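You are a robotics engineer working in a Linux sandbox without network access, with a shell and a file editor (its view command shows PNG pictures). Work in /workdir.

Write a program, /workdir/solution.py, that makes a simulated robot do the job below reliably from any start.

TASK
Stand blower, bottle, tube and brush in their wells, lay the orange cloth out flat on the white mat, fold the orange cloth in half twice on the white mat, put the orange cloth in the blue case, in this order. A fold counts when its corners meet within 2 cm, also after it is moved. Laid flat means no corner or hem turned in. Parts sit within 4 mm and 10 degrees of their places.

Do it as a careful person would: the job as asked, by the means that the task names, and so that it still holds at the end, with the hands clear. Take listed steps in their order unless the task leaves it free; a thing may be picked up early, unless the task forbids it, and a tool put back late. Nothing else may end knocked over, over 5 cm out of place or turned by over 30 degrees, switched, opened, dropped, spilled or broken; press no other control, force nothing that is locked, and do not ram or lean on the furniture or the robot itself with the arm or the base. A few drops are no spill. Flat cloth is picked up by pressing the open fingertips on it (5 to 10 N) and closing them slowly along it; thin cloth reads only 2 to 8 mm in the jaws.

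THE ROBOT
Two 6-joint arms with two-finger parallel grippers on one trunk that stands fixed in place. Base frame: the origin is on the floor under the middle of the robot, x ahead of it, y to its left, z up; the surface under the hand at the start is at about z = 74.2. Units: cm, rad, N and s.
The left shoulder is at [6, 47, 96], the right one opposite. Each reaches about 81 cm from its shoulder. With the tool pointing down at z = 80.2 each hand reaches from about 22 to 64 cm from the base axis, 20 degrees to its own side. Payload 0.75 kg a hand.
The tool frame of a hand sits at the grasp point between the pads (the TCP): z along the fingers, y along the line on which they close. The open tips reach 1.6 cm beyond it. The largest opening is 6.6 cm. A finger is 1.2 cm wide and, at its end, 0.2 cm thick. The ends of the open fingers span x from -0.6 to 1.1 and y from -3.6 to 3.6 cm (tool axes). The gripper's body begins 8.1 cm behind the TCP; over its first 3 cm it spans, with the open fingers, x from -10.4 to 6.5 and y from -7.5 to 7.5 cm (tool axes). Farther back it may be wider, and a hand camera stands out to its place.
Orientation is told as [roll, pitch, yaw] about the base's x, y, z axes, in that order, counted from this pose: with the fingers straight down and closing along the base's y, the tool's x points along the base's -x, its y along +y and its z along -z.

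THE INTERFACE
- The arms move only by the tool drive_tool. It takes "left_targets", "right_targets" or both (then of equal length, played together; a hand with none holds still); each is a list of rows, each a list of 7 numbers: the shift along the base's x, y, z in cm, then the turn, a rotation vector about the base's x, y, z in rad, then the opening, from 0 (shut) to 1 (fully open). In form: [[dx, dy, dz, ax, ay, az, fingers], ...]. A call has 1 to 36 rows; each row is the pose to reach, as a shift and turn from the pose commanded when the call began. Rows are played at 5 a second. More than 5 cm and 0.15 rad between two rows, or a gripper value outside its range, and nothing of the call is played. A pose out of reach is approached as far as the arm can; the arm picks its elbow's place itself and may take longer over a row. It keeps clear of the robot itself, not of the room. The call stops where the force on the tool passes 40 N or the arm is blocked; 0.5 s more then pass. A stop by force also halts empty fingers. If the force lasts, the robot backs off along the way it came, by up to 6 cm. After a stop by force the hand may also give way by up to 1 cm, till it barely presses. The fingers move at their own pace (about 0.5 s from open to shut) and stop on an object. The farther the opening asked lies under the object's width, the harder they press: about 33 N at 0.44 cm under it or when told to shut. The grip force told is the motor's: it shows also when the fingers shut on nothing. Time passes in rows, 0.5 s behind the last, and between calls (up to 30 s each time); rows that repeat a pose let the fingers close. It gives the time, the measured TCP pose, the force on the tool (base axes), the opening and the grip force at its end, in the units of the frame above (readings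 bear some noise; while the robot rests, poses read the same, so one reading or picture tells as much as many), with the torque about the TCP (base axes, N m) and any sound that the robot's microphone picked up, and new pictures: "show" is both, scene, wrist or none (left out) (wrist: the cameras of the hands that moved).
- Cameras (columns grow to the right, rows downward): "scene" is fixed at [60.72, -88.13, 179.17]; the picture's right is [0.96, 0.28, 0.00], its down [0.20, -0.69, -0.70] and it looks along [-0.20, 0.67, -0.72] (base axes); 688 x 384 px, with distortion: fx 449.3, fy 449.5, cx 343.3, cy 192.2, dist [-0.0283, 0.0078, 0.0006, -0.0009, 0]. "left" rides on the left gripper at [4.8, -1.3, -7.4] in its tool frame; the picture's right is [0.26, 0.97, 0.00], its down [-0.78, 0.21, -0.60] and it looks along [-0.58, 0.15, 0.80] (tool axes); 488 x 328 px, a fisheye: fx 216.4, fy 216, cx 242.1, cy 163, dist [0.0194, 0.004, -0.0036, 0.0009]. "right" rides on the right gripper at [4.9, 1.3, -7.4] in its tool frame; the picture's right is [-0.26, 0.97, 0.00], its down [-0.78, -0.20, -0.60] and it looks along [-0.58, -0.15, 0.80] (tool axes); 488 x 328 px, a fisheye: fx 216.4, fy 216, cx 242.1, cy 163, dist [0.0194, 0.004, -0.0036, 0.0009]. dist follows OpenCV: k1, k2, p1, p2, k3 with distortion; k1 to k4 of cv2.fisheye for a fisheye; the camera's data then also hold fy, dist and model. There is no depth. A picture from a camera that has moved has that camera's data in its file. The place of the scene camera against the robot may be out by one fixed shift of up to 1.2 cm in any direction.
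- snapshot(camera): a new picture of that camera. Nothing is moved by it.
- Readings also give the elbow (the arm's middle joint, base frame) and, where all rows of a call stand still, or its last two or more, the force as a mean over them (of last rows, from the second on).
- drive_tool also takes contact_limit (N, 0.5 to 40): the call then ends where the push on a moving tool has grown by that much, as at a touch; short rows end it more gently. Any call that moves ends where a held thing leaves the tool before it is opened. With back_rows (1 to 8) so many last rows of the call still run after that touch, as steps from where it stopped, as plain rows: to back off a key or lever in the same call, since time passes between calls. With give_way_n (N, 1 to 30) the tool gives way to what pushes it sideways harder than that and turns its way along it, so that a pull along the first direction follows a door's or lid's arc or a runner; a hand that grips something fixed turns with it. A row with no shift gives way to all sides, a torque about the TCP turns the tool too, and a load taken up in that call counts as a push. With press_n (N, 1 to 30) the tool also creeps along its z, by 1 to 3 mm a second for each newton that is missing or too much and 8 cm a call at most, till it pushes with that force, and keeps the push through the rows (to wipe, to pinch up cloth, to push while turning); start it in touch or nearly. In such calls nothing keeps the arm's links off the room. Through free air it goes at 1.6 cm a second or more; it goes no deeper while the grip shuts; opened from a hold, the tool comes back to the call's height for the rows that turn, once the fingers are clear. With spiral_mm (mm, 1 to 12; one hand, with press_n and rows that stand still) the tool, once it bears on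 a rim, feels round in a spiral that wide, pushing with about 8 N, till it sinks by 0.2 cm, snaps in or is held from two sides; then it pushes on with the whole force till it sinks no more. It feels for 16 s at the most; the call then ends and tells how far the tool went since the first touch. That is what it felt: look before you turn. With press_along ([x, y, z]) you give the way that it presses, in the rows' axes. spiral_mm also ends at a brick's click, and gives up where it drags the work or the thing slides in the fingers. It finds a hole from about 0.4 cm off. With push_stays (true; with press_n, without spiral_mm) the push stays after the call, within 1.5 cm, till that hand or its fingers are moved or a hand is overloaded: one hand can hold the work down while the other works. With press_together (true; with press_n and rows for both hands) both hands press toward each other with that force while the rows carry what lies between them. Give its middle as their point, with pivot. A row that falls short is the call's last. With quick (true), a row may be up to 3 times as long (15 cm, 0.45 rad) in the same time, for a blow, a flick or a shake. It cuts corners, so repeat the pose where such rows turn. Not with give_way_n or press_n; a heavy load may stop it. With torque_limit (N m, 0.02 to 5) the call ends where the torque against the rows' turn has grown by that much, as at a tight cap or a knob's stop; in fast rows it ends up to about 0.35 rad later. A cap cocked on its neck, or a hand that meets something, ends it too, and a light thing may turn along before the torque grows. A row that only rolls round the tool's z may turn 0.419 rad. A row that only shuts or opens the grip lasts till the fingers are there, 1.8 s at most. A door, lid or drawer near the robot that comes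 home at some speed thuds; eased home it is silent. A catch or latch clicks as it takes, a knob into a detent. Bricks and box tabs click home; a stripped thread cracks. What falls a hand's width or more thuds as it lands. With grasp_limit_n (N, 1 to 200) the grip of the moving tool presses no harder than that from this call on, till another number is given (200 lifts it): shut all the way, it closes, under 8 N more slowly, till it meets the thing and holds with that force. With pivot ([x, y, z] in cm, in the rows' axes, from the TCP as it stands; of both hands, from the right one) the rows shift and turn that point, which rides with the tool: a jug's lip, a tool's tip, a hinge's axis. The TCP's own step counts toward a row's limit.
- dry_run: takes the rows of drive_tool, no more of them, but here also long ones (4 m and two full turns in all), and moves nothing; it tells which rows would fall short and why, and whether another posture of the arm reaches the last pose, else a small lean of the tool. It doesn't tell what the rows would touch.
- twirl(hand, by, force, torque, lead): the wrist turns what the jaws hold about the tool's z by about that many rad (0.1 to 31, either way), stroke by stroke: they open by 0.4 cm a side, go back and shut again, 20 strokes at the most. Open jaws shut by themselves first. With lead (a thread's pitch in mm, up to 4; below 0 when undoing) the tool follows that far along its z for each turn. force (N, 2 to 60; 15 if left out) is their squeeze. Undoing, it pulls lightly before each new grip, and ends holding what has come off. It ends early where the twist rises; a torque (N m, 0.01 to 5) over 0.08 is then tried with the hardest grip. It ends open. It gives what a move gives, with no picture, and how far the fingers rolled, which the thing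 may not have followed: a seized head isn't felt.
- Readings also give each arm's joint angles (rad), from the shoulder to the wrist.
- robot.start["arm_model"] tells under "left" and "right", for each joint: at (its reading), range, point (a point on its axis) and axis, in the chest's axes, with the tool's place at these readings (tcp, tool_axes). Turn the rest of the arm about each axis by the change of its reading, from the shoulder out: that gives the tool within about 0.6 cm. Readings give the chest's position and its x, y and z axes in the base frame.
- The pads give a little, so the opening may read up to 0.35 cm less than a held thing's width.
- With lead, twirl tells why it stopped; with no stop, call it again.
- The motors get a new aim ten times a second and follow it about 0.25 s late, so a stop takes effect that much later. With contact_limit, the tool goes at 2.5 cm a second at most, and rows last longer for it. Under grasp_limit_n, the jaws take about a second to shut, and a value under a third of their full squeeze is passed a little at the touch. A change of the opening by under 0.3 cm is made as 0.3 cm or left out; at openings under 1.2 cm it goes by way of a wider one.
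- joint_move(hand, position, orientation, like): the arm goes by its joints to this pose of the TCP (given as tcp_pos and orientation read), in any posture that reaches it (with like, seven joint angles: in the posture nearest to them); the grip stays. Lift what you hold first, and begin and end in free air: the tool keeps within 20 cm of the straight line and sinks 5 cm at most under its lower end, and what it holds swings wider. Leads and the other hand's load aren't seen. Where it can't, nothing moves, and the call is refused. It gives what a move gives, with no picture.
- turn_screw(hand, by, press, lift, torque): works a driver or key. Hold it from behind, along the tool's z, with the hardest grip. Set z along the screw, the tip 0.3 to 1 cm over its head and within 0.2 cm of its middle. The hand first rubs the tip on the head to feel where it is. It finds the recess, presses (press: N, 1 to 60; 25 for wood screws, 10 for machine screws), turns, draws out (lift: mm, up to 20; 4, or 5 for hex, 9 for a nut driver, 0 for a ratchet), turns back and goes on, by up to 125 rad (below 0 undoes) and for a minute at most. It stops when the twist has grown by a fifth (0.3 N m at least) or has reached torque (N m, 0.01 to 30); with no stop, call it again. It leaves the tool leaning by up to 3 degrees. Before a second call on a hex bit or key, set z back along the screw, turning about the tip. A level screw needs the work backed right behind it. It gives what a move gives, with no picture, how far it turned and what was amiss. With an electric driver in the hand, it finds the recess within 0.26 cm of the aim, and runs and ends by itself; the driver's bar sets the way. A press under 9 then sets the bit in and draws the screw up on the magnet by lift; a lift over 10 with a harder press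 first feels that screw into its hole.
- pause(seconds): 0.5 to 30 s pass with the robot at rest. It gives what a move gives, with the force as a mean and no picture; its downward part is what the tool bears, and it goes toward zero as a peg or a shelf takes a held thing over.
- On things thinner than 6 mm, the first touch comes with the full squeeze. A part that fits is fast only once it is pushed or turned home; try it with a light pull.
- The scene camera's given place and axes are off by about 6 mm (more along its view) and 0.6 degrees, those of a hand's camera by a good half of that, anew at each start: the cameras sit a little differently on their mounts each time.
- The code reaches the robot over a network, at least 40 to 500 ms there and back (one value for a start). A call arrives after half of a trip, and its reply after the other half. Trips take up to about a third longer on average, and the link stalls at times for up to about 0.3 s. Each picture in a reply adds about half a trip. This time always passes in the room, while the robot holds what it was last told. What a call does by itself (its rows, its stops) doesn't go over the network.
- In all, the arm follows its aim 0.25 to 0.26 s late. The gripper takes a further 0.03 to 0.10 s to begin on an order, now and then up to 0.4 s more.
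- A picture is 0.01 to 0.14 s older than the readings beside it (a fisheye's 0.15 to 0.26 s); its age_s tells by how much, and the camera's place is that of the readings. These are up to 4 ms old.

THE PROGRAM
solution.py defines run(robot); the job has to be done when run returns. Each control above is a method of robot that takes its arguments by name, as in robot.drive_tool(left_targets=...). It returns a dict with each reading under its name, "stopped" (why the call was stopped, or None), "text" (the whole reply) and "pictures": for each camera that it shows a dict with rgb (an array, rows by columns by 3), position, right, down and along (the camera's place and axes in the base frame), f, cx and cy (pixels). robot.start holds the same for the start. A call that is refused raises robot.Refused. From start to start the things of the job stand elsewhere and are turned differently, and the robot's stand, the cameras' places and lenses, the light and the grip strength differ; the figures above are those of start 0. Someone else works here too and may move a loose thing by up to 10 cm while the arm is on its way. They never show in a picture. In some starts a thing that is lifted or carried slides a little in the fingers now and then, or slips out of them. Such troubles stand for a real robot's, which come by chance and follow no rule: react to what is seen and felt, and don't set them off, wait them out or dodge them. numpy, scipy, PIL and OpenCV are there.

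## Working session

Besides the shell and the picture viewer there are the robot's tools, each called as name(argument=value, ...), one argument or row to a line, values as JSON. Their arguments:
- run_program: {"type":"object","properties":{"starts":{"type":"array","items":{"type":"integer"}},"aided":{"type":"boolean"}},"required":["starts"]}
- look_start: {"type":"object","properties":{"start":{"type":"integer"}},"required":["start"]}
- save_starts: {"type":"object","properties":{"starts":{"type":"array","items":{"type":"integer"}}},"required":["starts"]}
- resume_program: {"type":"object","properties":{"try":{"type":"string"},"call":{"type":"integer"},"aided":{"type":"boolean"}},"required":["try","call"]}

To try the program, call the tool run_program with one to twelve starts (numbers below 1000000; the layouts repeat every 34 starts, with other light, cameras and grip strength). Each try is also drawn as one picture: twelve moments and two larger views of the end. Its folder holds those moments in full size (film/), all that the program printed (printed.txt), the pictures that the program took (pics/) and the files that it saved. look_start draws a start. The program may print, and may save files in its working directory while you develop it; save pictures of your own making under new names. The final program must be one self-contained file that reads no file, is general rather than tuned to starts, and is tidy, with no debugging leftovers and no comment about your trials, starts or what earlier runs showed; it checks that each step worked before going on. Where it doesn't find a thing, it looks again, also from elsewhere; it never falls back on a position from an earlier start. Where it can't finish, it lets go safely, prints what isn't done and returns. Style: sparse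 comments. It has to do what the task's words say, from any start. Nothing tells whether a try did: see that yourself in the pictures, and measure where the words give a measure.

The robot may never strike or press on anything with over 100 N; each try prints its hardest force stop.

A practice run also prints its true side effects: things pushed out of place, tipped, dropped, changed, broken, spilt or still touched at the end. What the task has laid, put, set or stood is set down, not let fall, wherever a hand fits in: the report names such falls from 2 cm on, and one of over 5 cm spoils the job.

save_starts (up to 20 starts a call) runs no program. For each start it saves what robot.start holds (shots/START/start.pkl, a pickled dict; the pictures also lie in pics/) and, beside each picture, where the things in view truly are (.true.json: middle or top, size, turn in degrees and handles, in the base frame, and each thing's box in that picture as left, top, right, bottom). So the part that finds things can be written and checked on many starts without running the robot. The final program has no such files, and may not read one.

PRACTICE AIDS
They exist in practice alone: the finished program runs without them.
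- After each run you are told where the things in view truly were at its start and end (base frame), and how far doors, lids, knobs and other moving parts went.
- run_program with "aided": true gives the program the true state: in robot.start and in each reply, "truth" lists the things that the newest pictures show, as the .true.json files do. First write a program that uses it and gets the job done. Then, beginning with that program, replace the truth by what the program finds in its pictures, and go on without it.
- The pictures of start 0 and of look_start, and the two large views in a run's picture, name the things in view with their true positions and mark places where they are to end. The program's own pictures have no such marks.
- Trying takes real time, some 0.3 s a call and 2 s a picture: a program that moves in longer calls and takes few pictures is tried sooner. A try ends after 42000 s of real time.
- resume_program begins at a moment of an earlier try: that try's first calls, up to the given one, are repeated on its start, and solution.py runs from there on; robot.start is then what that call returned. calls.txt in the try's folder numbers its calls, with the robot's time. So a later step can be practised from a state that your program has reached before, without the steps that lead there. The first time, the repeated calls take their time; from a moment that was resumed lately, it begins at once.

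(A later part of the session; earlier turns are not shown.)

View /workdir/v/a.png

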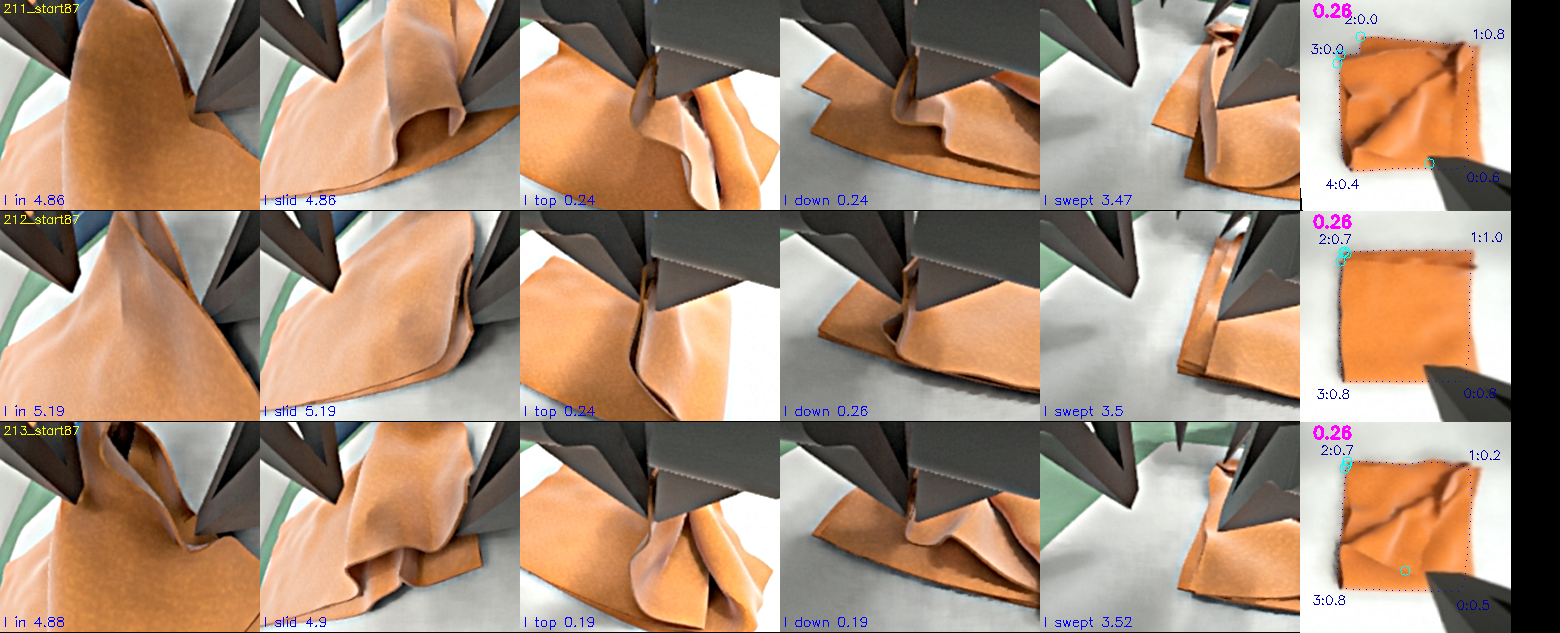

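```bash
cd /workdir; ls; wc -l src/*.py; cat e80.py; cat build.sh; cat queue.json
```

```text
both.py
brief.sh
build.sh
cal1.pkl
cal1.py
cal13.pkl
cal2.py
cam0.py
chain.py
cloth.py
dev.py
e1.py
e10.py
e11.py
e12.py
e13.py
e14.py
e15.py
e16.py
e17.py
e18.py
e19.py
e2.py
e20.py
e21.py
e22.py
e23.py
e24.py
e25.py
e26.py
e27.py
e28.py
e29.py
e3.py
e30.py
e31.py
e32.py
e33.py
e34.py
e35.py
e36.py
e37.py
e38.py
e39.py
e4.py
e40.py
e41.py
e42.py
e43.py
e44.py
e45.py
e46.py
e47.py
e48.py
e49.py
e5.py
e50.py
e51.py
e52.py
e53.py
e54.py
e55.py
e56.py
e57.py
e58.py
e59.py
e6.py
e60.py
e61.py
e62.py
e63.py
e64.py
e65.py
e66.py
e67.py
e68.py
e69.py
e7.py
e70.py
e71.py
e72.py
e73.py
e74.py
e75.py
e76.py
e77.py
e78.py
e79.py
e8.py
e80.py
e9.py
ed.py
full.py
kin0.py
last.sh
lib.py
many.py
mont.py
multi.py
notes.py
pics
queue.json
runs
shots
show.sh
solution.py
src
src_bak1
src_bak10
src_bak11
src_bak12
src_bak13
src_bak14
src_bak2
src_bak3
src_bak4
src_bak5
src_bak6
src_bak7
src_bak8
src_bak9
start0
steps.py
t.py
t10.py
t11.py
t12.py
t13.py
t14.py
t15.py
t16.py
t17.py
t2.py
t20.py
t21.py
t22.py
t23.py
t24.py
t3.py
t4.py
t5.py
t6.py
t7.py
t8.py
t9.py
v
   659 src/a_core.py
    86 src/b_survey.py
   227 src/c_things.py
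   502 src/d_items.py
   130 src/e_outline.py
   427 src/f_cloth.py
   119 src/g_fold.py
    67 src/h_job.py
    15 src/z_run.py
  2232 total
def under(point,b,pitch,w,roll=0):
    S=attitude(b,pitch,roll-np.pi/2); return point-S@(TIP-[0,w/2,0]),S
def corner_near(c,arm,point,outward,half=5):
    view,grid=c.look(arm),Grid(point,half,0.08)
    cloth=grid.xy[ndimage.binary_opening(is_orange(grid.draw(view,view.colours(),MAT_Z+0.2)),iterations=2)]
    reach=cloth@outward[:2]
    return at_height(cloth[reach>reach.max()-0.3].mean(0),MAT_Z)+0.2*outward
def efold(c,o,flap=2.7,ins=1.7,lean=.6,lift=6,gate=4.3,deep=2.0,stop=2.0,b=-.35,pitch=.8,w=5.,z=.3,down=2.2,low=1.7,apex=8.5,over=3.3,short=4.2,opening=3.5,sweep=3,end=.5,err=(0,0),back=6):
    L,R=c.arms; nr,fr,fl,nl=Q=corners_of(o); across=unit(nl-nr); way=np.cross(across,UP); B=bearing(way); width=(nl-nr)@across; nr=nr+[*err,0]
    wr=flap+1; g=Grip(nr+ins*across+(flap-wr/2)*way,B+np.pi,wr,wr/2*way,lean*across,-.06); assert c.can_take(R,g)
    def U(s,d,z,w=w): return under(nr+s*across+d*way+z*UP,B+b,pitch,w)
    c.wary=False; c.move({R:[R.raised(g.pose,10)],L:[U(16,0,14)]},{L:w/6.6},step=3); c.touch_down({R:g},5,.45); staged(c,{R:g},5,200,(0,),6,arms=[])
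    P=at_height(R.tip,MAT_Z); rp=lambda z,y=0: R.hand(P+z*UP+y*across,g.closing,lean*across)
    c.move({R:[rp(lift,1.1)],L:[U(ins+gate+3,-1,5)]},step=1.5)
    c.go(L,U(ins+gate,-.5,z+.7),U(ins+gate,deep+.3,z),step=.8); near(c,'in',L)
    c.go(L,U(ins+gate+3.5,deep,z),step=.8)
    c.move({R:[rp(down)],L:[U(width-stop,deep,z)]},step=.6); near(c,'slid',L)
    c.follow({L:[U(width-stop,deep,z+.5*(1-s),s*w) for s in np.linspace(1,0,7)[1:]]},{L:0.},rest=3,grasp_limit_n=200)
    span=(L.tip-R.tip)@across; X,Y=c.mat.R.T[:2]; m=at_height((L.tip+R.tip)/2,MAT_Z)
    G={a:Grip(a.tip,(1-a.side)*np.pi/2,4.,lean=-end*a.side*Y) for a in c.arms}; leans={a:g.lean for a,g in G.items()}
    m1=m-back*X+2*Y
    c.move({a:[a.hand(p+a.side*span/2*Y+3*UP,h.closing,h.lean) for p in (m,m1)] for a,h in G.items()},step=1.5); tell(c,'back')
    H=(cc(c)[2:]-L.tip)@L.pose[1]; log('TRY held',H.ravel(),norm(H[0]-H[1]),span)
    c.draw({a:[(m1+a.side*span/2*Y+x*X+zz*UP,h.closing) for x,zz in ((5,apex-1),(9,apex),(13,apex-.5))] for a,h in G.items()},step=1.2,leans=leans); tell(c,'top_'); near(c,'top',L)
    F={a:corner_near(c,a,m1+27*X+7.3*a.side*Y,unit(X+a.side*Y)) for a in G}; log('  seen',*[c.mat.local(f) for f in F.values()])
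    fa=unit(F[L]-F[R]); way=np.cross(fa,UP); T={L:F[L]-1.5*fa-short*way}; T[R]=T[L]-span*fa+.4*way
    c.draw({a:[(T[a]-.4*way+over*UP,h.closing),(T[a]+low*UP,h.closing)] for a,h in G.items()},step=1,leans=leans); tell(c,'down_'); near(c,'down',L)
    c.follow({a:[trail(a,T[a]+low*UP,g,opening*s,way) for s in np.linspace(0,1,6)[1:]] for a,g in G.items()},dict.fromkeys(G,opening/6.6),grasp_limit_n=200); tell(c,'open')
    c.follow({a:[trail(a,T[a]+x*way+(low+.6*min(x,1))*UP,g,opening,way) for x in np.linspace(0,sweep,6)[1:]] for a,g in G.items()}); near(c,'swept',L)
    c.lift_off(G); tell(c,'FOLDED'); c.cloth_at=(F[L]+F[R])/2-7*way
    o=c.see_cloth(27); SNAPS.extend([draw_note(NOTES[-1],k,210,12,o) for k in (0,)]); sheet(SNAPS,'sheet.png',6); log('  sides',o.sides(),*o.dents(),o.area)
def run(robot):
    e=Exp(robot,'/workdir/runs/116_start87/packed'); V.update(popq()); log('SEEN 0 VARIANT',V)
    def body(c):
        c.outline=o=Outline([c.look(a) for a in c.arms],c.mat.point(4,-3))
        efold(c,o,**V)
    record(e.c,robot,body)
#!/bin/bash
# usage: build.sh [experiment.py]
cd /workdir
if [ -n "$1" ]; then cat src/[a-y]_*.py dev.py "$1" > solution.py; else cat src/[a-z]_*.py | grep -v "#D$" > solution.py; fi
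cat src/[a-y]_*.py dev.py > lib.py
python3 -c "import ast;ast.parse(open('solution.py').read())"
[]
```

```bash
cd /workdir; cat src/a_core.py
```

```text
"""Packs a cleaning kit: four items into their wells, then a cloth, spread and folded twice, into the case."""
import contextlib
import copy
import itertools

import cv2
import numpy as np
from scipy import ndimage, optimize
from scipy.spatial.transform import Rotation

TABLE_Z, MAT_Z = 74.0, 74.2
MAT_HALF = 19.5
NEAR_EDGE, FAR_WALL, SIDE_WALL = -23.5, 31.5, 61.5  # the table's bounds, from the middle of the mat
STAND_X, STAND_Z = 18.0, 83.4  # the front edge of the plate that carries the arms
UP = np.array([0.0, 0.0, 1.0])
TOOL_DOWN = np.diag([-1.0, 1.0, -1.0])
JOINTS = [0, 1, 3, 4, 5, 6]
FULL_OPEN = 6.6
HAND_LENGTH, EASY_REACH = 21.6, 57.5
TIP = np.array([0.26, 0.0, 1.6])


class Trouble(Exception):
    """A step that cannot be done."""


class OutOfReach(Trouble):
    pass


# ---------------------------------------------------------------- geometry

def rot(vector):
    return cv2.Rodrigues(np.asarray(vector, float))[0]


def rotvec(matrix):
    return Rotation.from_matrix(matrix).as_rotvec()


def orthonormal(matrix):
    u, _, v = np.linalg.svd(np.asarray(matrix, float))
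    return u @ v


def norm(v):
    return np.linalg.norm(v, axis=-1)


def unit(v):
    v = np.asarray(v, float)
    return v / (norm(v)[..., None] + 1e-12)


def at_height(xy, z):
    xy = np.asarray(xy, float)
    return np.concatenate([xy[..., :2], np.broadcast_to(z, xy.shape[:-1])[..., None]], -1)


def heading(angle):
    return np.array([np.cos(angle), np.sin(angle), 0.0])


def bearing(v):
    return np.arctan2(v[1], v[0])


def cross(a, b):
    return a[..., 0] * b[..., 1] - a[..., 1] * b[..., 0]


def wrap(angle, period=2 * np.pi):
    return (angle + period / 2) % period - period / 2


def attitude(yaw, tilt=0.0, roll=0.0):
    """Fingers down, swung by tilt towards the bearing yaw, then rolled about their own axis."""
    return rot(UP * yaw) @ rot([0, -tilt, 0]) @ rot(UP * roll) @ TOOL_DOWN


def sample(image, uv):
    uv = np.asarray(uv, np.float32)
    flat = uv.reshape(-1, 1, 2) if uv.ndim != 3 else uv
    out = cv2.remap(image, flat, None, cv2.INTER_LINEAR, borderValue=(np.nan,) * 4)
    return out.reshape(uv.shape[:-1] + image.shape[2:])


def peak(profile, score=None):
    """Sub-sample place and height of each row's maximum."""
    score = np.nan_to_num(profile if score is None else score)
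    rows = np.arange(len(profile))
    j = np.clip(score.argmax(1), 1, profile.shape[1] - 2)
    a, b, c = (np.nan_to_num(profile[rows, j + k]) for k in (-1, 0, 1))
    shift = np.clip(0.5 * (a - c) / np.minimum(a - 2 * b + c, -1e-6), -1, 1)
    return j + shift, np.where((b >= a) & (b >= c), score[rows, j], 0)


# ---------------------------------------------------------------- cameras

BLACK, WHITE, GREEN, TEAL, YELLOW, ORANGE, RED, BLUE = range(8)
# each colour as it is lit plainly, with a sheen, and in shade
PALETTE = np.array([[(32, 32, 32)] * 3, [(130, 130, 130)] * 3, [(82, 116, 95), (82, 116, 95), (40, 58, 46)],
                    [(35, 105, 102), (110, 152, 150), (32, 58, 56)], [(137, 115, 29), (190, 172, 100), (70, 58, 18)],
                    [(165, 88, 38), (190, 125, 85), (80, 42, 18)], [(100, 38, 32), (150, 90, 84), (55, 24, 21)],
                    [(70, 105, 155), (110, 135, 170), (25, 45, 75)]], np.float32)


def tint(rgb):
    level = rgb.mean(-1, keepdims=True)
    return np.concatenate([(rgb - level) / (3 * level + 12), 0.08 * np.log(np.clip(level, 32, 130))], -1)


def likeness(rgb):
    """How much each pixel is of each colour of the palette."""
    tints = tint(PALETTE).reshape(-1, 4)
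    score = (tint(rgb) @ tints.T - 0.5 * norm(tints) ** 2) / 0.03**2
    score = np.exp(score.reshape(rgb.shape[:-1] + PALETTE.shape[:2]).max(-1) - score.max(-1, keepdims=True))
    return score / score.sum(-1, keepdims=True)


class View:
    """A picture with the pose of its camera."""

    def __init__(self, picture):
        self.rgb = picture["rgb"]
        self.p = np.array(picture["position"], float)
        self.R = orthonormal(np.array([picture["right"], picture["down"], picture["along"]]).T)
        self.f = np.array([picture["f"], picture.get("fy", picture["f"])])
        self.c = np.array([picture["cx"], picture["cy"]])
        self.dist = np.r_[picture.get("dist", []), np.zeros(5)]
        self.fisheye = picture.get("model") == "fisheye"
        self.white = np.ones(3)
        self.hidden = None

    def placed(self, p, R):
        view = copy.copy(self)
        view.p, view.R = p, R
        return view

    def project(self, points):
        X = (np.asarray(points, float) - self.p) @ self.R
        k = self.dist
        if self.fisheye:
            r = np.hypot(X[..., 0], X[..., 1]) + 1e-9
            t = np.minimum(np.arctan2(r, X[..., 2]), 1.6)
            bent = t * (1 + t**2 * (k[0] + t**2 * (k[1] + t**2 * (k[2] + t**2 * k[3]))))
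            return X[..., :2] * (bent / r)[..., None] * self.f + self.c
        depth = np.maximum(X[..., 2], 1.0)
        x, y = np.clip(X[..., 0] / depth, -2, 2), np.clip(X[..., 1] / depth, -2, 2)
        r2 = x * x + y * y
        s = 1 + r2 * (k[0] + r2 * (k[1] + r2 * k[4]))
        return np.stack([x * s + 2 * k[2] * x * y + k[3] * (r2 + 2 * x * x),
                         y * s + k[2] * (r2 + 2 * y * y) + 2 * k[3] * x * y], -1) * self.f + self.c

    def rays(self, uv):
        m = (np.asarray(uv, float) - self.c) / self.f
        k = self.dist
        if self.fisheye:
            t = r = norm(m) + 1e-9
            for _ in range(5):
                t = r / (1 + t**2 * (k[0] + t**2 * (k[1] + t**2 * (k[2] + t**2 * k[3]))))
            return np.concatenate([m * (np.sin(t) / r)[..., None], np.cos(t)[..., None]], -1) @ self.R.T
        x, y = m[..., 0], m[..., 1]
        for _ in range(5):
            r2 = x * x + y * y
            s = 1 + r2 * (k[0] + r2 * (k[1] + r2 * k[4]))
            x, y = ((m[..., 0] - 2 * k[2] * x * y - k[3] * (r2 + 2 * x * x)) / s,
                    (m[..., 1] - k[2] * (r2 + 2 * y * y) - 2 * k[3] * x * y) / s)
        return unit(np.stack([x, y, np.ones_like(x)], -1)) @ self.R.T

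    def on_plane(self, uv, z):
        ray = self.rays(uv)
        return self.p + ray * ((z - self.p[2]) / np.minimum(ray[..., 2], -1e-3))[..., None]

    def colours(self, blur=0.7):
        rgb = cv2.GaussianBlur(self.rgb.astype(np.float32), (0, 0), blur) / self.white.astype(np.float32)
        if self.hidden is not None:
            rgb[self.hidden] = np.nan
        return rgb

    def across(self, points, tangents, reach):
        """Pixel strips that cross an outline from its left to its right."""
        uv = self.project(points)
        t = unit(self.project(points + 0.02 * unit(tangents)) - uv)
        normal = np.c_[-t[:, 1], t[:, 0]]
        steps = np.arange(-reach, reach + 0.1, 0.5)
        return uv, normal, steps, uv[:, None] + normal[:, None] * steps[None, :, None]

    def edges(self, points, outward, colours, reach):
        """Looks near these points for where their colours end; gives which were found, the pixels and normals."""
        uv, normal, steps, strips = self.across(points, np.cross(outward, points - self.p), reach + 4)
        rgb = sample(self.colours(0.5), strips)
        change = norm(rgb[:, 10:-6] - rgb[:, 6:-10])
        ends = (change > 7) & (change >= ndimage.maximum_filter1d(change, 3))
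        if colours is not None:
            inner, outer = rgb[:, 4:-12] + 4, rgb[:, 12:-4] + 4
            brighter = np.log(inner.mean(-1) / outer.mean(-1)) * np.where(colours == BLACK, -1, 1)[:, None]
            richer = ((tint(inner) - tint(outer))[..., :3] * unit(tint(PALETTE[colours, :1])[..., :3])).sum(-1)
            ends &= np.where(colours[:, None] <= WHITE, brighter > 0.12, richer > 0.02)
        j, height = peak(change, np.where(ends, np.sqrt(change) * (1 - 0.05 * np.abs(steps[8:-8])), 0))
        return height > 0, uv + normal * (steps[8] + 0.5 * j)[:, None], normal


def greenness(rgb):
    return (rgb[..., 1] - rgb[..., 0]) / (rgb.sum(-1) + 20)


class Grid:
    """A top view of a level plane; rows run along x and columns along y."""

    def __init__(self, centre, half, step):
        half = np.broadcast_to(half, 2)
        self.step = step
        self.origin = np.asarray(centre[:2], float) - half
        self.shape = tuple(int(round(2 * h / step)) + 1 for h in half)
        self.xy = self.origin + step * np.stack(np.indices(self.shape), -1)

    def draw(self, view, image, z):
        return sample(image, view.project(at_height(self.xy, z)))

    def cell(self, xy):
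        return (np.asarray(xy)[..., :2] - self.origin) / self.step


# ---------------------------------------------------------------- the mat as a landmark

class Mat:
    def __init__(self, centre, yaw):
        self.centre, self.yaw = at_height(centre, MAT_Z), yaw
        self.R = rot(UP * yaw)
        along = np.arange(-17, 17.1)
        sides = [heading(yaw + k * np.pi / 2) for k in range(4)]
        self.edge = np.vstack([self.centre + MAT_HALF * n + np.outer(along, np.cross(n, UP)) for n in sides])
        self.tangent = np.repeat([np.cross(n, UP) for n in sides], len(along), 0)

    def point(self, x, y, z=0.0):
        return self.centre + self.R @ np.array([x, y, z], float)

    def local(self, points):
        return (at_height(points, MAT_Z) - self.centre) @ self.R[:, :2]

    def ground(self, points):
        return np.where(np.abs(self.local(points)).max(-1) < MAT_HALF, MAT_Z, TABLE_Z)

    def on_table(self, points, margin=0.0):
        x, y = np.moveaxis(self.local(points), -1, 0)
        return (x > NEAR_EDGE + margin) & (x < FAR_WALL - margin) & (np.abs(y) < SIDE_WALL - margin)

    @classmethod
    def find(cls, views):
        """The best match of a white square in a green surround, or None."""
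        grid = Grid((48, 0), (50, 60), 0.5)
        evidence = np.zeros((2,) + grid.shape, np.float32)
        for view in views:
            top = np.nan_to_num(grid.draw(view, view.colours(), MAT_Z))
            green = (greenness(top) > 0.075) & (top[..., 1] > top[..., 2])
            white = ~green & (top.min(-1) > 0.7 * top.max(-1)) & (top.min(-1) > 0.62 * np.percentile(top.min(-1), 95))
            evidence += np.array([white, green]) * (1.0 if view.fisheye else 2.0)
        offsets = Grid((0, 0), 30, 0.5).xy
        best = (0.0, None, None)
        for yaw in np.radians(np.arange(-44, 46, 2)):
            reach = np.abs(offsets @ rot(UP * yaw)[:2, :2]).max(-1)
            inner = ((reach > MAT_HALF - 4) & (reach < MAT_HALF)).astype(np.float32)
            outer = ((reach > MAT_HALF) & (reach < MAT_HALF + 3)).astype(np.float32)
            sums = [cv2.filter2D(evidence[0] - evidence[1], -1, k / k.sum(), borderType=cv2.BORDER_CONSTANT)
                    for k in (inner, -outer)]
            score = np.minimum(sums[0], -sums[1]) + 0.5 * (sums[0] - sums[1])
            i = np.unravel_index(score.argmax(), score.shape)
            if score[i] > best[0]:
                best = (score[i], grid.xy[i], yaw)
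        return cls(best[1], best[2]) if best[0] > 0.5 else None

    def edges_in(self, view, reach):
        """Edge points of the mat, the pixels where they show, and the edge normals there."""
        uv, normal, steps, strips = view.across(self.edge, self.tangent, reach + 4)
        rgb = sample(view.colours(), strips)
        red, green = rgb[..., 0], greenness(rgb)
        fits = ((green[:, :-12] - green[:, 12:] > 0.05) & (green[:, :-12] > 0.07) & (np.abs(green[:, 12:]) < 0.07)
                & (red[:, 12:] > 1.5 * red[:, :-12]) & (red[:, :-12] > 15) & (rgb[:, :-12, 1] > rgb[:, :-12, 2]))
        rise = red[:, 8:-4] - red[:, 4:-8]
        j, height = peak(rise, np.where(fits, rise, 0))
        found = height > 8
        return self.edge[found], (uv + normal * (steps[6] + 0.5 * j)[:, None])[found], normal[found]

    def white_in(self, view):
        inside = self.centre + 0.85 * (self.edge - self.centre)
        rgb = sample(view.rgb.astype(np.float32), view.project(inside))
        rgb = rgb[(rgb.min(-1) > 70) & (rgb.min(-1) > 0.7 * rgb.max(-1)) & (rgb.max(-1) < 250)]
        return rgb / rgb.mean(-1, keepdims=True)


def finger_outline():
    """Points and tangents on the outline of the open fingertips, in tool axes."""
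    runs = (([-0.22, 3.33, 1.59], [0.74, 3.33, 1.59], np.linspace(0.25, 0.75, 6), -1),
            ([-0.22, 3.33, 1.59], [-0.574, 3.425, 0.59], np.linspace(0.3, 3, 10), 1),
            ([0.74, 3.586, 1.59], [0.947, 4.005, 0.59], np.linspace(0.3, 2.5, 10), -1))
    points, tangents = [], []
    for side in (-1, 1):
        for a, b, steps, sense in runs:
            a, b = np.multiply(a, [1, side, 1]), np.multiply(b, [1, side, 1])
            points += [a + (b - a) * t for t in steps]
            tangents += [(b - a) * sense * side] * len(steps)
    return np.array(points), np.array(tangents)


# ---------------------------------------------------------------- one arm

class Arm:
    """Kinematics, calibration and motion of one arm. Poses are true TCP poses unless named nominal."""

    # joint zeros, base shift, base tilt, link lengths, camera shift, camera turn, tool shift
    PRIOR = np.r_[0.04, 0.015, 0.015, [0.04] * 3, 2.0, 2.0, 0.6, [0.01] * 2, [0.2] * 2, [0.5] * 3, [0.006] * 3, [0.05] * 3]
    FRICTION = np.array([2.0, 19.5, 5.5, 2.0, 3.5, 1.0]) / 1000

    def __init__(self, rig, name):
        self.rig, self.name = rig, name
        self.side = 1 if name == "left" else -1
        start = rig.reading
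        model = start["arm_model"][name]
        chest, axes = np.array(start["chest position"]), orthonormal(np.array(start["chest axes"]).T)
        self.q0 = np.array(model["at"])[JOINTS]
        self.limits = np.array(model["range"])[JOINTS]
        self.points = chest + np.array(model["point"])[JOINTS] @ axes.T
        self.axes = unit(np.array(model["axis"])[JOINTS]) @ axes.T
        self.p0, self.R0 = chest + axes @ model["tcp"], axes @ orthonormal(np.array(model["tool_axes"]).T)
        self.shoulder = self.points[1]
        self.errors = np.zeros(len(self.PRIOR))
        self.play = np.zeros(6)
        self.grip = 1.0
        self.white = np.ones(3)
        self.hidden = None
        self.mount = None
        self.sightings = []
        self.finger_edges = None

    # -- model

    @property
    def q(self):
        return np.array(self.rig.reading[self.name + "_joint angles"])[JOINTS]

    @property
    def opening(self):
        return self.rig.reading[self.name + "_opening"]

    @property
    def pose(self):
        return self.forward(self.q)[:2]

    @property
    def tip(self):
        p, R = self.pose
        return p + R @ TIP

    @property
    def closing(self):
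        return bearing(self.pose[1][:, 1])

    @property
    def slope(self):
        return self.pose[1][2, 1]

    @property
    def force(self):
        return np.array(self.rig.reading[self.name + "_contact_force"])

    def forward(self, q, errors=None):
        """TCP, tool axes, and the points and axes of the joints."""
        e = self.errors if errors is None else errors
< truncated lines 370-379 >
...      return R @ (self.p0 + self.R0 @ e[19:22]) + t, R @ self.R0, points, axes

    def nominal(self, q):
        return self.forward(q, np.zeros_like(self.errors))[:2]

    def inverse(self, p, R, q=None, slack=False):
        """Joint readings for a pose, well inside the joints' ranges, or None; with slack, near enough will do."""
        if q is None:
            yaw = bearing(p - 20 * R[:, 2] - self.shoulder)
            roll = rotvec(attitude(yaw).T @ R)[2]
            q = np.array([-self.side * yaw, 0.3, 1.3, 0, 1.2, roll * np.sign(self.axes[5] @ self.R0[:, 2])])
        low, high = self.limits[:, 0] + 0.08, self.limits[:, 1] - 0.08
        low[2] = 0.3 if slack else 0.45
        for _ in range(25):
            now, turn, points, axes = self.forward(q)
            miss = np.r_[p - now, 20 * rotvec(R @ turn.T)]
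            if np.abs(miss).max() < 0.005:
                return q
            J = np.vstack([np.cross(axes, now - points).T, 20 * axes.T])
            step = np.linalg.solve(J.T @ J + 0.05 * np.eye(6), J.T @ miss)
            q = np.clip(q + step * min(1, 0.5 / np.abs(step).max()), low, high)
        return q if slack and np.abs(miss).max() < 1.5 else None

    def leaning(self, tip, closing, leans):
        """The first of these leans (level vectors, rad) that leaves the arm an easy reach, else the best."""
        tilts = norm(leans)[:, None]
        along = unit(leans) * np.sin(tilts) - UP * np.cos(tilts)
        wrist = tip - HAND_LENGTH * along - self.shoulder - self.errors[6:9]
        reach = norm(wrist) + 0.25 * np.maximum(0.0, -wrist[:, 2])
        best = np.argmin(np.maximum(reach, EASY_REACH))
        z = along[best]
        y = unit(np.cross(z, heading(closing + np.pi / 2)))
        R = np.array([np.cross(y, z), y, z]).T
        return (tip - R @ TIP, R), reach[best]

    def hand(self, tip, closing, lean=np.zeros(3)):
        """A pose with the fingertips at tip and tool y along the bearing closing, leaning out as far as the reach needs."""
        outward = heading(bearing(tip - self.shoulder))
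        return self.leaning(tip, closing, lean + np.outer(np.linspace(0, 1.3, 200), outward))[0]

    def radial_hand(self, tip):
        return self.hand(tip, bearing(tip - self.shoulder) + np.pi / 2)

    def level_hand(self, tip, closing, lean=np.zeros(3)):
        """As hand, but with both fingertips at one height; None where no such pose reaches."""
        across = heading(closing + np.pi / 2)
        outward = across * np.sign(across @ (tip - self.shoulder))
        pose, reach = self.leaning(tip, closing, np.outer(np.arange(lean @ outward, 0.76, 0.02), outward))
        return pose if reach < EASY_REACH + 0.8 else None

    def reach(self, pose):
        """How far the wrist lies from the shoulder."""
        p, R = pose
        return norm(p + R @ TIP - HAND_LENGTH * R[:, 2] - self.shoulder - self.errors[6:9])

    def raised(self, pose, height):
        """The pose lifted, and drawn in as far as the reach needs."""
        p, R = pose[0] + max(height, 0) * UP, pose[1]
        return p - max(0, self.reach((p, R)) - EASY_REACH) * heading(bearing(p - self.shoulder)), R

    def reaches(self, *poses):
        """Whether these poses keep the elbow and the wrist bent."""
        return all(self.reach(pose) < EASY_REACH + 0.8 and (q := self.inverse(*pose)) is not None and q[4] > 0.17 for pose in poses)

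    def camera(self, p, R, errors=None):
        e = self.errors if errors is None else errors
        return p + R @ (self.mount[0] + e[13:16]), R @ rot(e[16:19]) @ self.mount[1]

    def view(self, reading):
        view = View(reading["pictures"][self.name])
        view.q = np.array(reading[self.name + "_joint angles"])[JOINTS]
        view.opening = reading[self.name + "_opening"]
        view.white = self.white
        p, R = self.nominal(view.q)
        if self.mount is None:
            self.mount = R.T @ (view.p - p), R.T @ view.R
        view.hidden = self.hidden if view.opening > FULL_OPEN - 0.3 else None
        # the camera's given place is finer than the joint readings
        _, _, points, axes = self.forward(view.q, np.zeros_like(self.errors))
        J = np.vstack([np.cross(axes, view.p - points).T, 20 * axes.T])
        miss = np.r_[view.p - p - R @ self.mount[0], 20 * rotvec(view.R @ (R @ self.mount[1]).T)]
        view.q = view.q + np.linalg.solve(J.T @ J + 25 * np.eye(6), J.T @ miss)
        return self.corrected(view)

    def corrected(self, view, errors=None):
        tool = self.forward(view.q, errors)[:2]
        view = view.placed(*self.camera(*tool, errors))
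        view.tool = tool
        return view

    # -- calibration

    def fit(self, scale):
        def misses(e):
            parts = [e / self.PRIOR * scale]
            for view, (points, pixels, normal) in self.sightings:
                parts.append(0.5 * ((self.corrected(view, e).project(points) - pixels) * normal).sum(1))
            if self.finger_edges:
                view, points, pixels, normal = self.finger_edges
                seen = view.placed(*self.camera(np.zeros(3), np.eye(3), e)).project(points)
                parts.append(0.7 * ((seen - pixels) * normal).sum(1))
            return np.concatenate(parts)

        for _ in range(3):
            r = misses(self.errors)
            J = np.array([misses(self.errors + d) - r for d in np.diag(self.PRIOR * 0.01)]).T / 0.01
            weight = 1 / (1 + (r / scale) ** 2)
            weight[:len(self.PRIOR)] = 1
            self.errors = self.errors - self.PRIOR * np.linalg.solve(J.T * weight @ J, J.T * weight @ r)
        return np.median(np.abs(r[len(self.PRIOR):])) * 2

    def calibrate(self, views, mat):
        """Fits the arm's errors to the mat's edges and the outline of the fingers; gives the miss in pixels."""
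        backdrop = np.percentile([view.rgb.mean(-1) for view in views], 80, axis=0).astype(np.float32)
        backdrop = cv2.GaussianBlur(backdrop, (0, 0), 0.7)
        outline, tangents = finger_outline()
        for reach in (45, 25, 12, 5, 3):
            self.sightings = [(view, mat.edges_in(self.corrected(view), reach)) for view in views]
            if reach < 30:
                in_hand = views[0].placed(*self.camera(np.zeros(3), np.eye(3)))
                uv, normal, steps, strips = in_hand.across(outline, tangents, reach + 1)
                grey = sample(backdrop, strips)
                j, height = peak(grey[:, 4:] - grey[:, :-4])
                found = height > 8
                pixels = uv + normal * (steps[2] + 0.5 * j)[:, None]
                self.finger_edges = views[0], outline[found], pixels[found], normal[found]
            miss = self.fit(reach / 10)
        blobs = ndimage.label(backdrop < 0.4 * np.percentile(backdrop, 90))[0]
        rim = np.r_[blobs[-1], blobs[:, 0], blobs[:, -1]]
        self.hidden = ndimage.binary_dilation(ndimage.binary_fill_holes(np.isin(blobs, rim[rim > 0])), iterations=3)
        whites = np.vstack([mat.white_in(self.corrected(view)) for view in views])
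        if len(whites) > 20:
            self.white = np.median(whites, 0)
        return miss if sum(len(s[1][0]) for s in self.sightings) > 150 else np.inf

    # -- motion

    def lead(self, q, play):
        """How far the joints must be told past q to get there against sag and friction."""
        _, _, points, _ = self.forward(q)
        arm = norm((0.45 * points[2] + 0.55 * points[5] - self.shoulder)[:2])
        return q + self.FRICTION * play - np.array([0, 0.0006 * arm, 0, 0, 0, 0])

    def sweep(self, start, end, shares):
        """Poses on the way between two, swung about the shoulder and with the wrist kept off its stop."""
        ends = []
        for p, R in (start, end):
            yaw = bearing(p - self.shoulder)
            R = rot(-UP * yaw) @ R
            lean = unit(np.cross(R[:, 2], UP)) * np.arccos(np.clip(-R[2, 2], -1, 1))
            ends.append(np.r_[yaw, norm((p - self.shoulder)[:2]), p[2], lean, rotvec(rot(-lean) @ R @ TOOL_DOWN)[2]])
        change = ends[1] - ends[0]
        if abs(wrap(change[-1])) < 0.6:
            change[-1] = wrap(change[-1])
        return [(at_height(self.shoulder + x[1] * heading(x[0]), x[2]), rot(UP * x[0]) @ rot(x[3:6]) @ attitude(x[6]))
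                for x in ends[0] + np.outer(shares, change)]

    def passes(self, start, end):
        return self.reaches(*self.sweep(start, end, np.linspace(0.1, 0.9, 9)))

    def rows(self, poses, grips, pace=1):
        """Rows of drive_tool that take the true tool through these poses, with the joints and their play at the end."""
        q, play = self.q, self.play
        p0, R0 = self.nominal(self.lead(q, play))
        rows, last = [], np.zeros(6)
        for (p, R), grip in zip(poses, grips):
            ahead = self.inverse(p, R, q, slack=True)
            if ahead is None:
                raise OutOfReach(f"the {self.name} hand cannot reach {np.round(p)}")
            play = np.clip(play + (ahead - q) / np.maximum(0.15 * self.FRICTION, 0.001), -1, 1)
            q = ahead
            p, R = self.nominal(self.lead(q, play))
            step = np.r_[p - p0, rotvec(R @ R0.T)] - last
            last = last + step / max(1, norm(step[:3]) / (4.9 * pace), norm(step[3:]) / (0.145 * pace))
            rows.append([*map(float, last), float(grip)])
        return rows, q, play


class Rig:
    """The robot: both arms, their cameras and the scene camera."""

    def __init__(self, robot):
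        self.robot = robot
        self.reading = robot.start
        self.left, self.right = Arm(self, "left"), Arm(self, "right")
        self.arms = self.left, self.right
        self.scene_pose = None
        self.scene_white = np.ones(3)

    def call(self, tool, **arguments):
        try:
            reply = getattr(self.robot, tool)(**arguments)
        except self.robot.Refused as refusal:
            raise Trouble(f"{tool} was refused: {refusal}") from refusal
        self.reading = {**self.reading, **reply}
        return reply

    def look(self, arm):
        return arm.view({**self.reading, **self.call("snapshot", camera=arm.name)})

    def scene(self, reply=None):
        view = View((reply or self.call("snapshot", camera="scene"))["pictures"]["scene"])
        view.white = self.scene_white
        return view.placed(*self.scene_pose) if self.scene_pose else view

    def follow(self, paths, grips=None, rest=1, **options):
        """Plays equally long lists of poses, one for each arm; gives the reason for a stop, if any."""
        grips = grips or {}
        paths = {arm: list(path) + [path[-1]] * rest for arm, path in paths.items()}
        count = len(next(iter(paths.values())))
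        openings = {arm: np.r_[np.linspace(arm.grip, grips.get(arm, arm.grip), count - rest + 1)[1:],
                               [grips.get(arm, arm.grip)] * rest] for arm in paths}
        for arm, path in paths.items():
            if count > 36:
                arm.rows(path, openings[arm])
        for part in np.array_split(np.arange(count), -(-count // 36)):
            before = {arm: arm.q for arm in paths}
            plans = {arm: arm.rows([path[i] for i in part], openings[arm][part], 3 if options.get("quick") else 1)
                     for arm, path in paths.items()}
            reply = self.call("drive_tool", **{arm.name + "_targets": plan[0] for arm, plan in plans.items()}, **options)
            for arm, (_, q, play) in plans.items():
                # a joint that has not moved has only taken up play
                taken_up = np.clip(play + (q - arm.q) / arm.FRICTION, -1, 1)
                arm.play = play if reply["stopped"] else np.where(np.abs(arm.q - before[arm]) > 0.005, play, taken_up)
                arm.grip = openings[arm][part[-1]]
            if reply["stopped"]:
                return reply["stopped"]
        return None

    def move(self, routes, grips=None, step=2.5, rest=1, **options):
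        """Sweeps each arm through its list of poses, all in step."""
        def rows_for(arm, leg):
            poses = arm.sweep(*routes[arm][leg:leg + 2], np.linspace(0, 1, 7))
            return 6 * max(max(norm(b[0] - a[0]) / step, norm(rotvec(b[1] @ a[1].T)) / min(0.1, 0.06 * step))
                           for a, b in zip(poses, poses[1:]))

        routes = {arm: [arm.pose] + list(route) for arm, route in routes.items()}
        paths = {arm: [] for arm in routes}
        for leg in range(len(next(iter(routes.values()))) - 1):
            shares = np.linspace(0, 1, int(max(rows_for(arm, leg) for arm in routes)) + 2)[1:]
            for arm, route in routes.items():
                paths[arm] += arm.sweep(*route[leg:leg + 2], shares)
        return self.follow(paths, grips, rest, **options)

    def trace(self, routes, grips=None, step=2.0, rest=1, leans=None, **options):
        """Moves the fingertips through lists of (point, bearing of closing), all in step."""
        nodes, leans = {}, {**dict.fromkeys(routes, np.zeros(3)), **(leans or {})}
        for arm, route in routes.items():
            closing = route[0][1] + wrap(arm.closing - route[0][1])
            nodes[arm] = np.array([[*arm.tip, closing]] + [[*point, angle] for point, angle in route])
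        misfit = {arm: rotvec(arm.pose[1] @ arm.hand(n[0, :3], n[0, 3], leans[arm])[1].T) for arm, n in nodes.items()}
        rows = np.max([np.maximum(norm(np.diff(n[:, :3], axis=0)) / step, np.abs(np.diff(n[:, 3])) / 0.09)
                       for n in nodes.values()], axis=0)
        rows[0] = max(rows[0], max(norm(m) for m in misfit.values()) / 0.08, 1)
        marks = np.r_[0, np.cumsum(rows)]
        times = np.linspace(0, marks[-1], int(marks[-1]) + 2)[1:]
        paths = {arm: [] for arm in routes}
        for arm, n in nodes.items():
            for time in times:
                node = np.array([np.interp(time, marks, column) for column in n.T])
                R = rot(misfit[arm] * max(0, 1 - time / marks[1])) @ arm.hand(node[:3], node[3], leans[arm])[1]
                paths[arm].append((node[:3] - R @ TIP, R))
        return self.follow(paths, grips, rest, **options)

    def go(self, arm, *poses, grip=None, **options):
        return self.move({arm: poses}, None if grip is None else {arm: grip}, **options)

    def lower(self, arm, pose, heights, **options):
        """Comes down towards a pose in stages, each of which corrects what friction left of the last."""
        for height in heights:
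            if self.go(arm, (pose[0] + height * UP, pose[1]), step=0.8, **options):
                return False
        return True

    def fingers(self, grips, rows=2, **options):
        """Sets the openings and leaves the arms as they are."""
        targets = {arm.name + "_targets": [[0.0] * 6 + [float(g)] for g in np.r_[np.linspace(arm.grip, grip, rows + 1)[1:], grip]]
                   for arm, grip in grips.items()}
        for arm, grip in grips.items():
            arm.grip = grip
        return self.call("drive_tool", **targets, **options)
```

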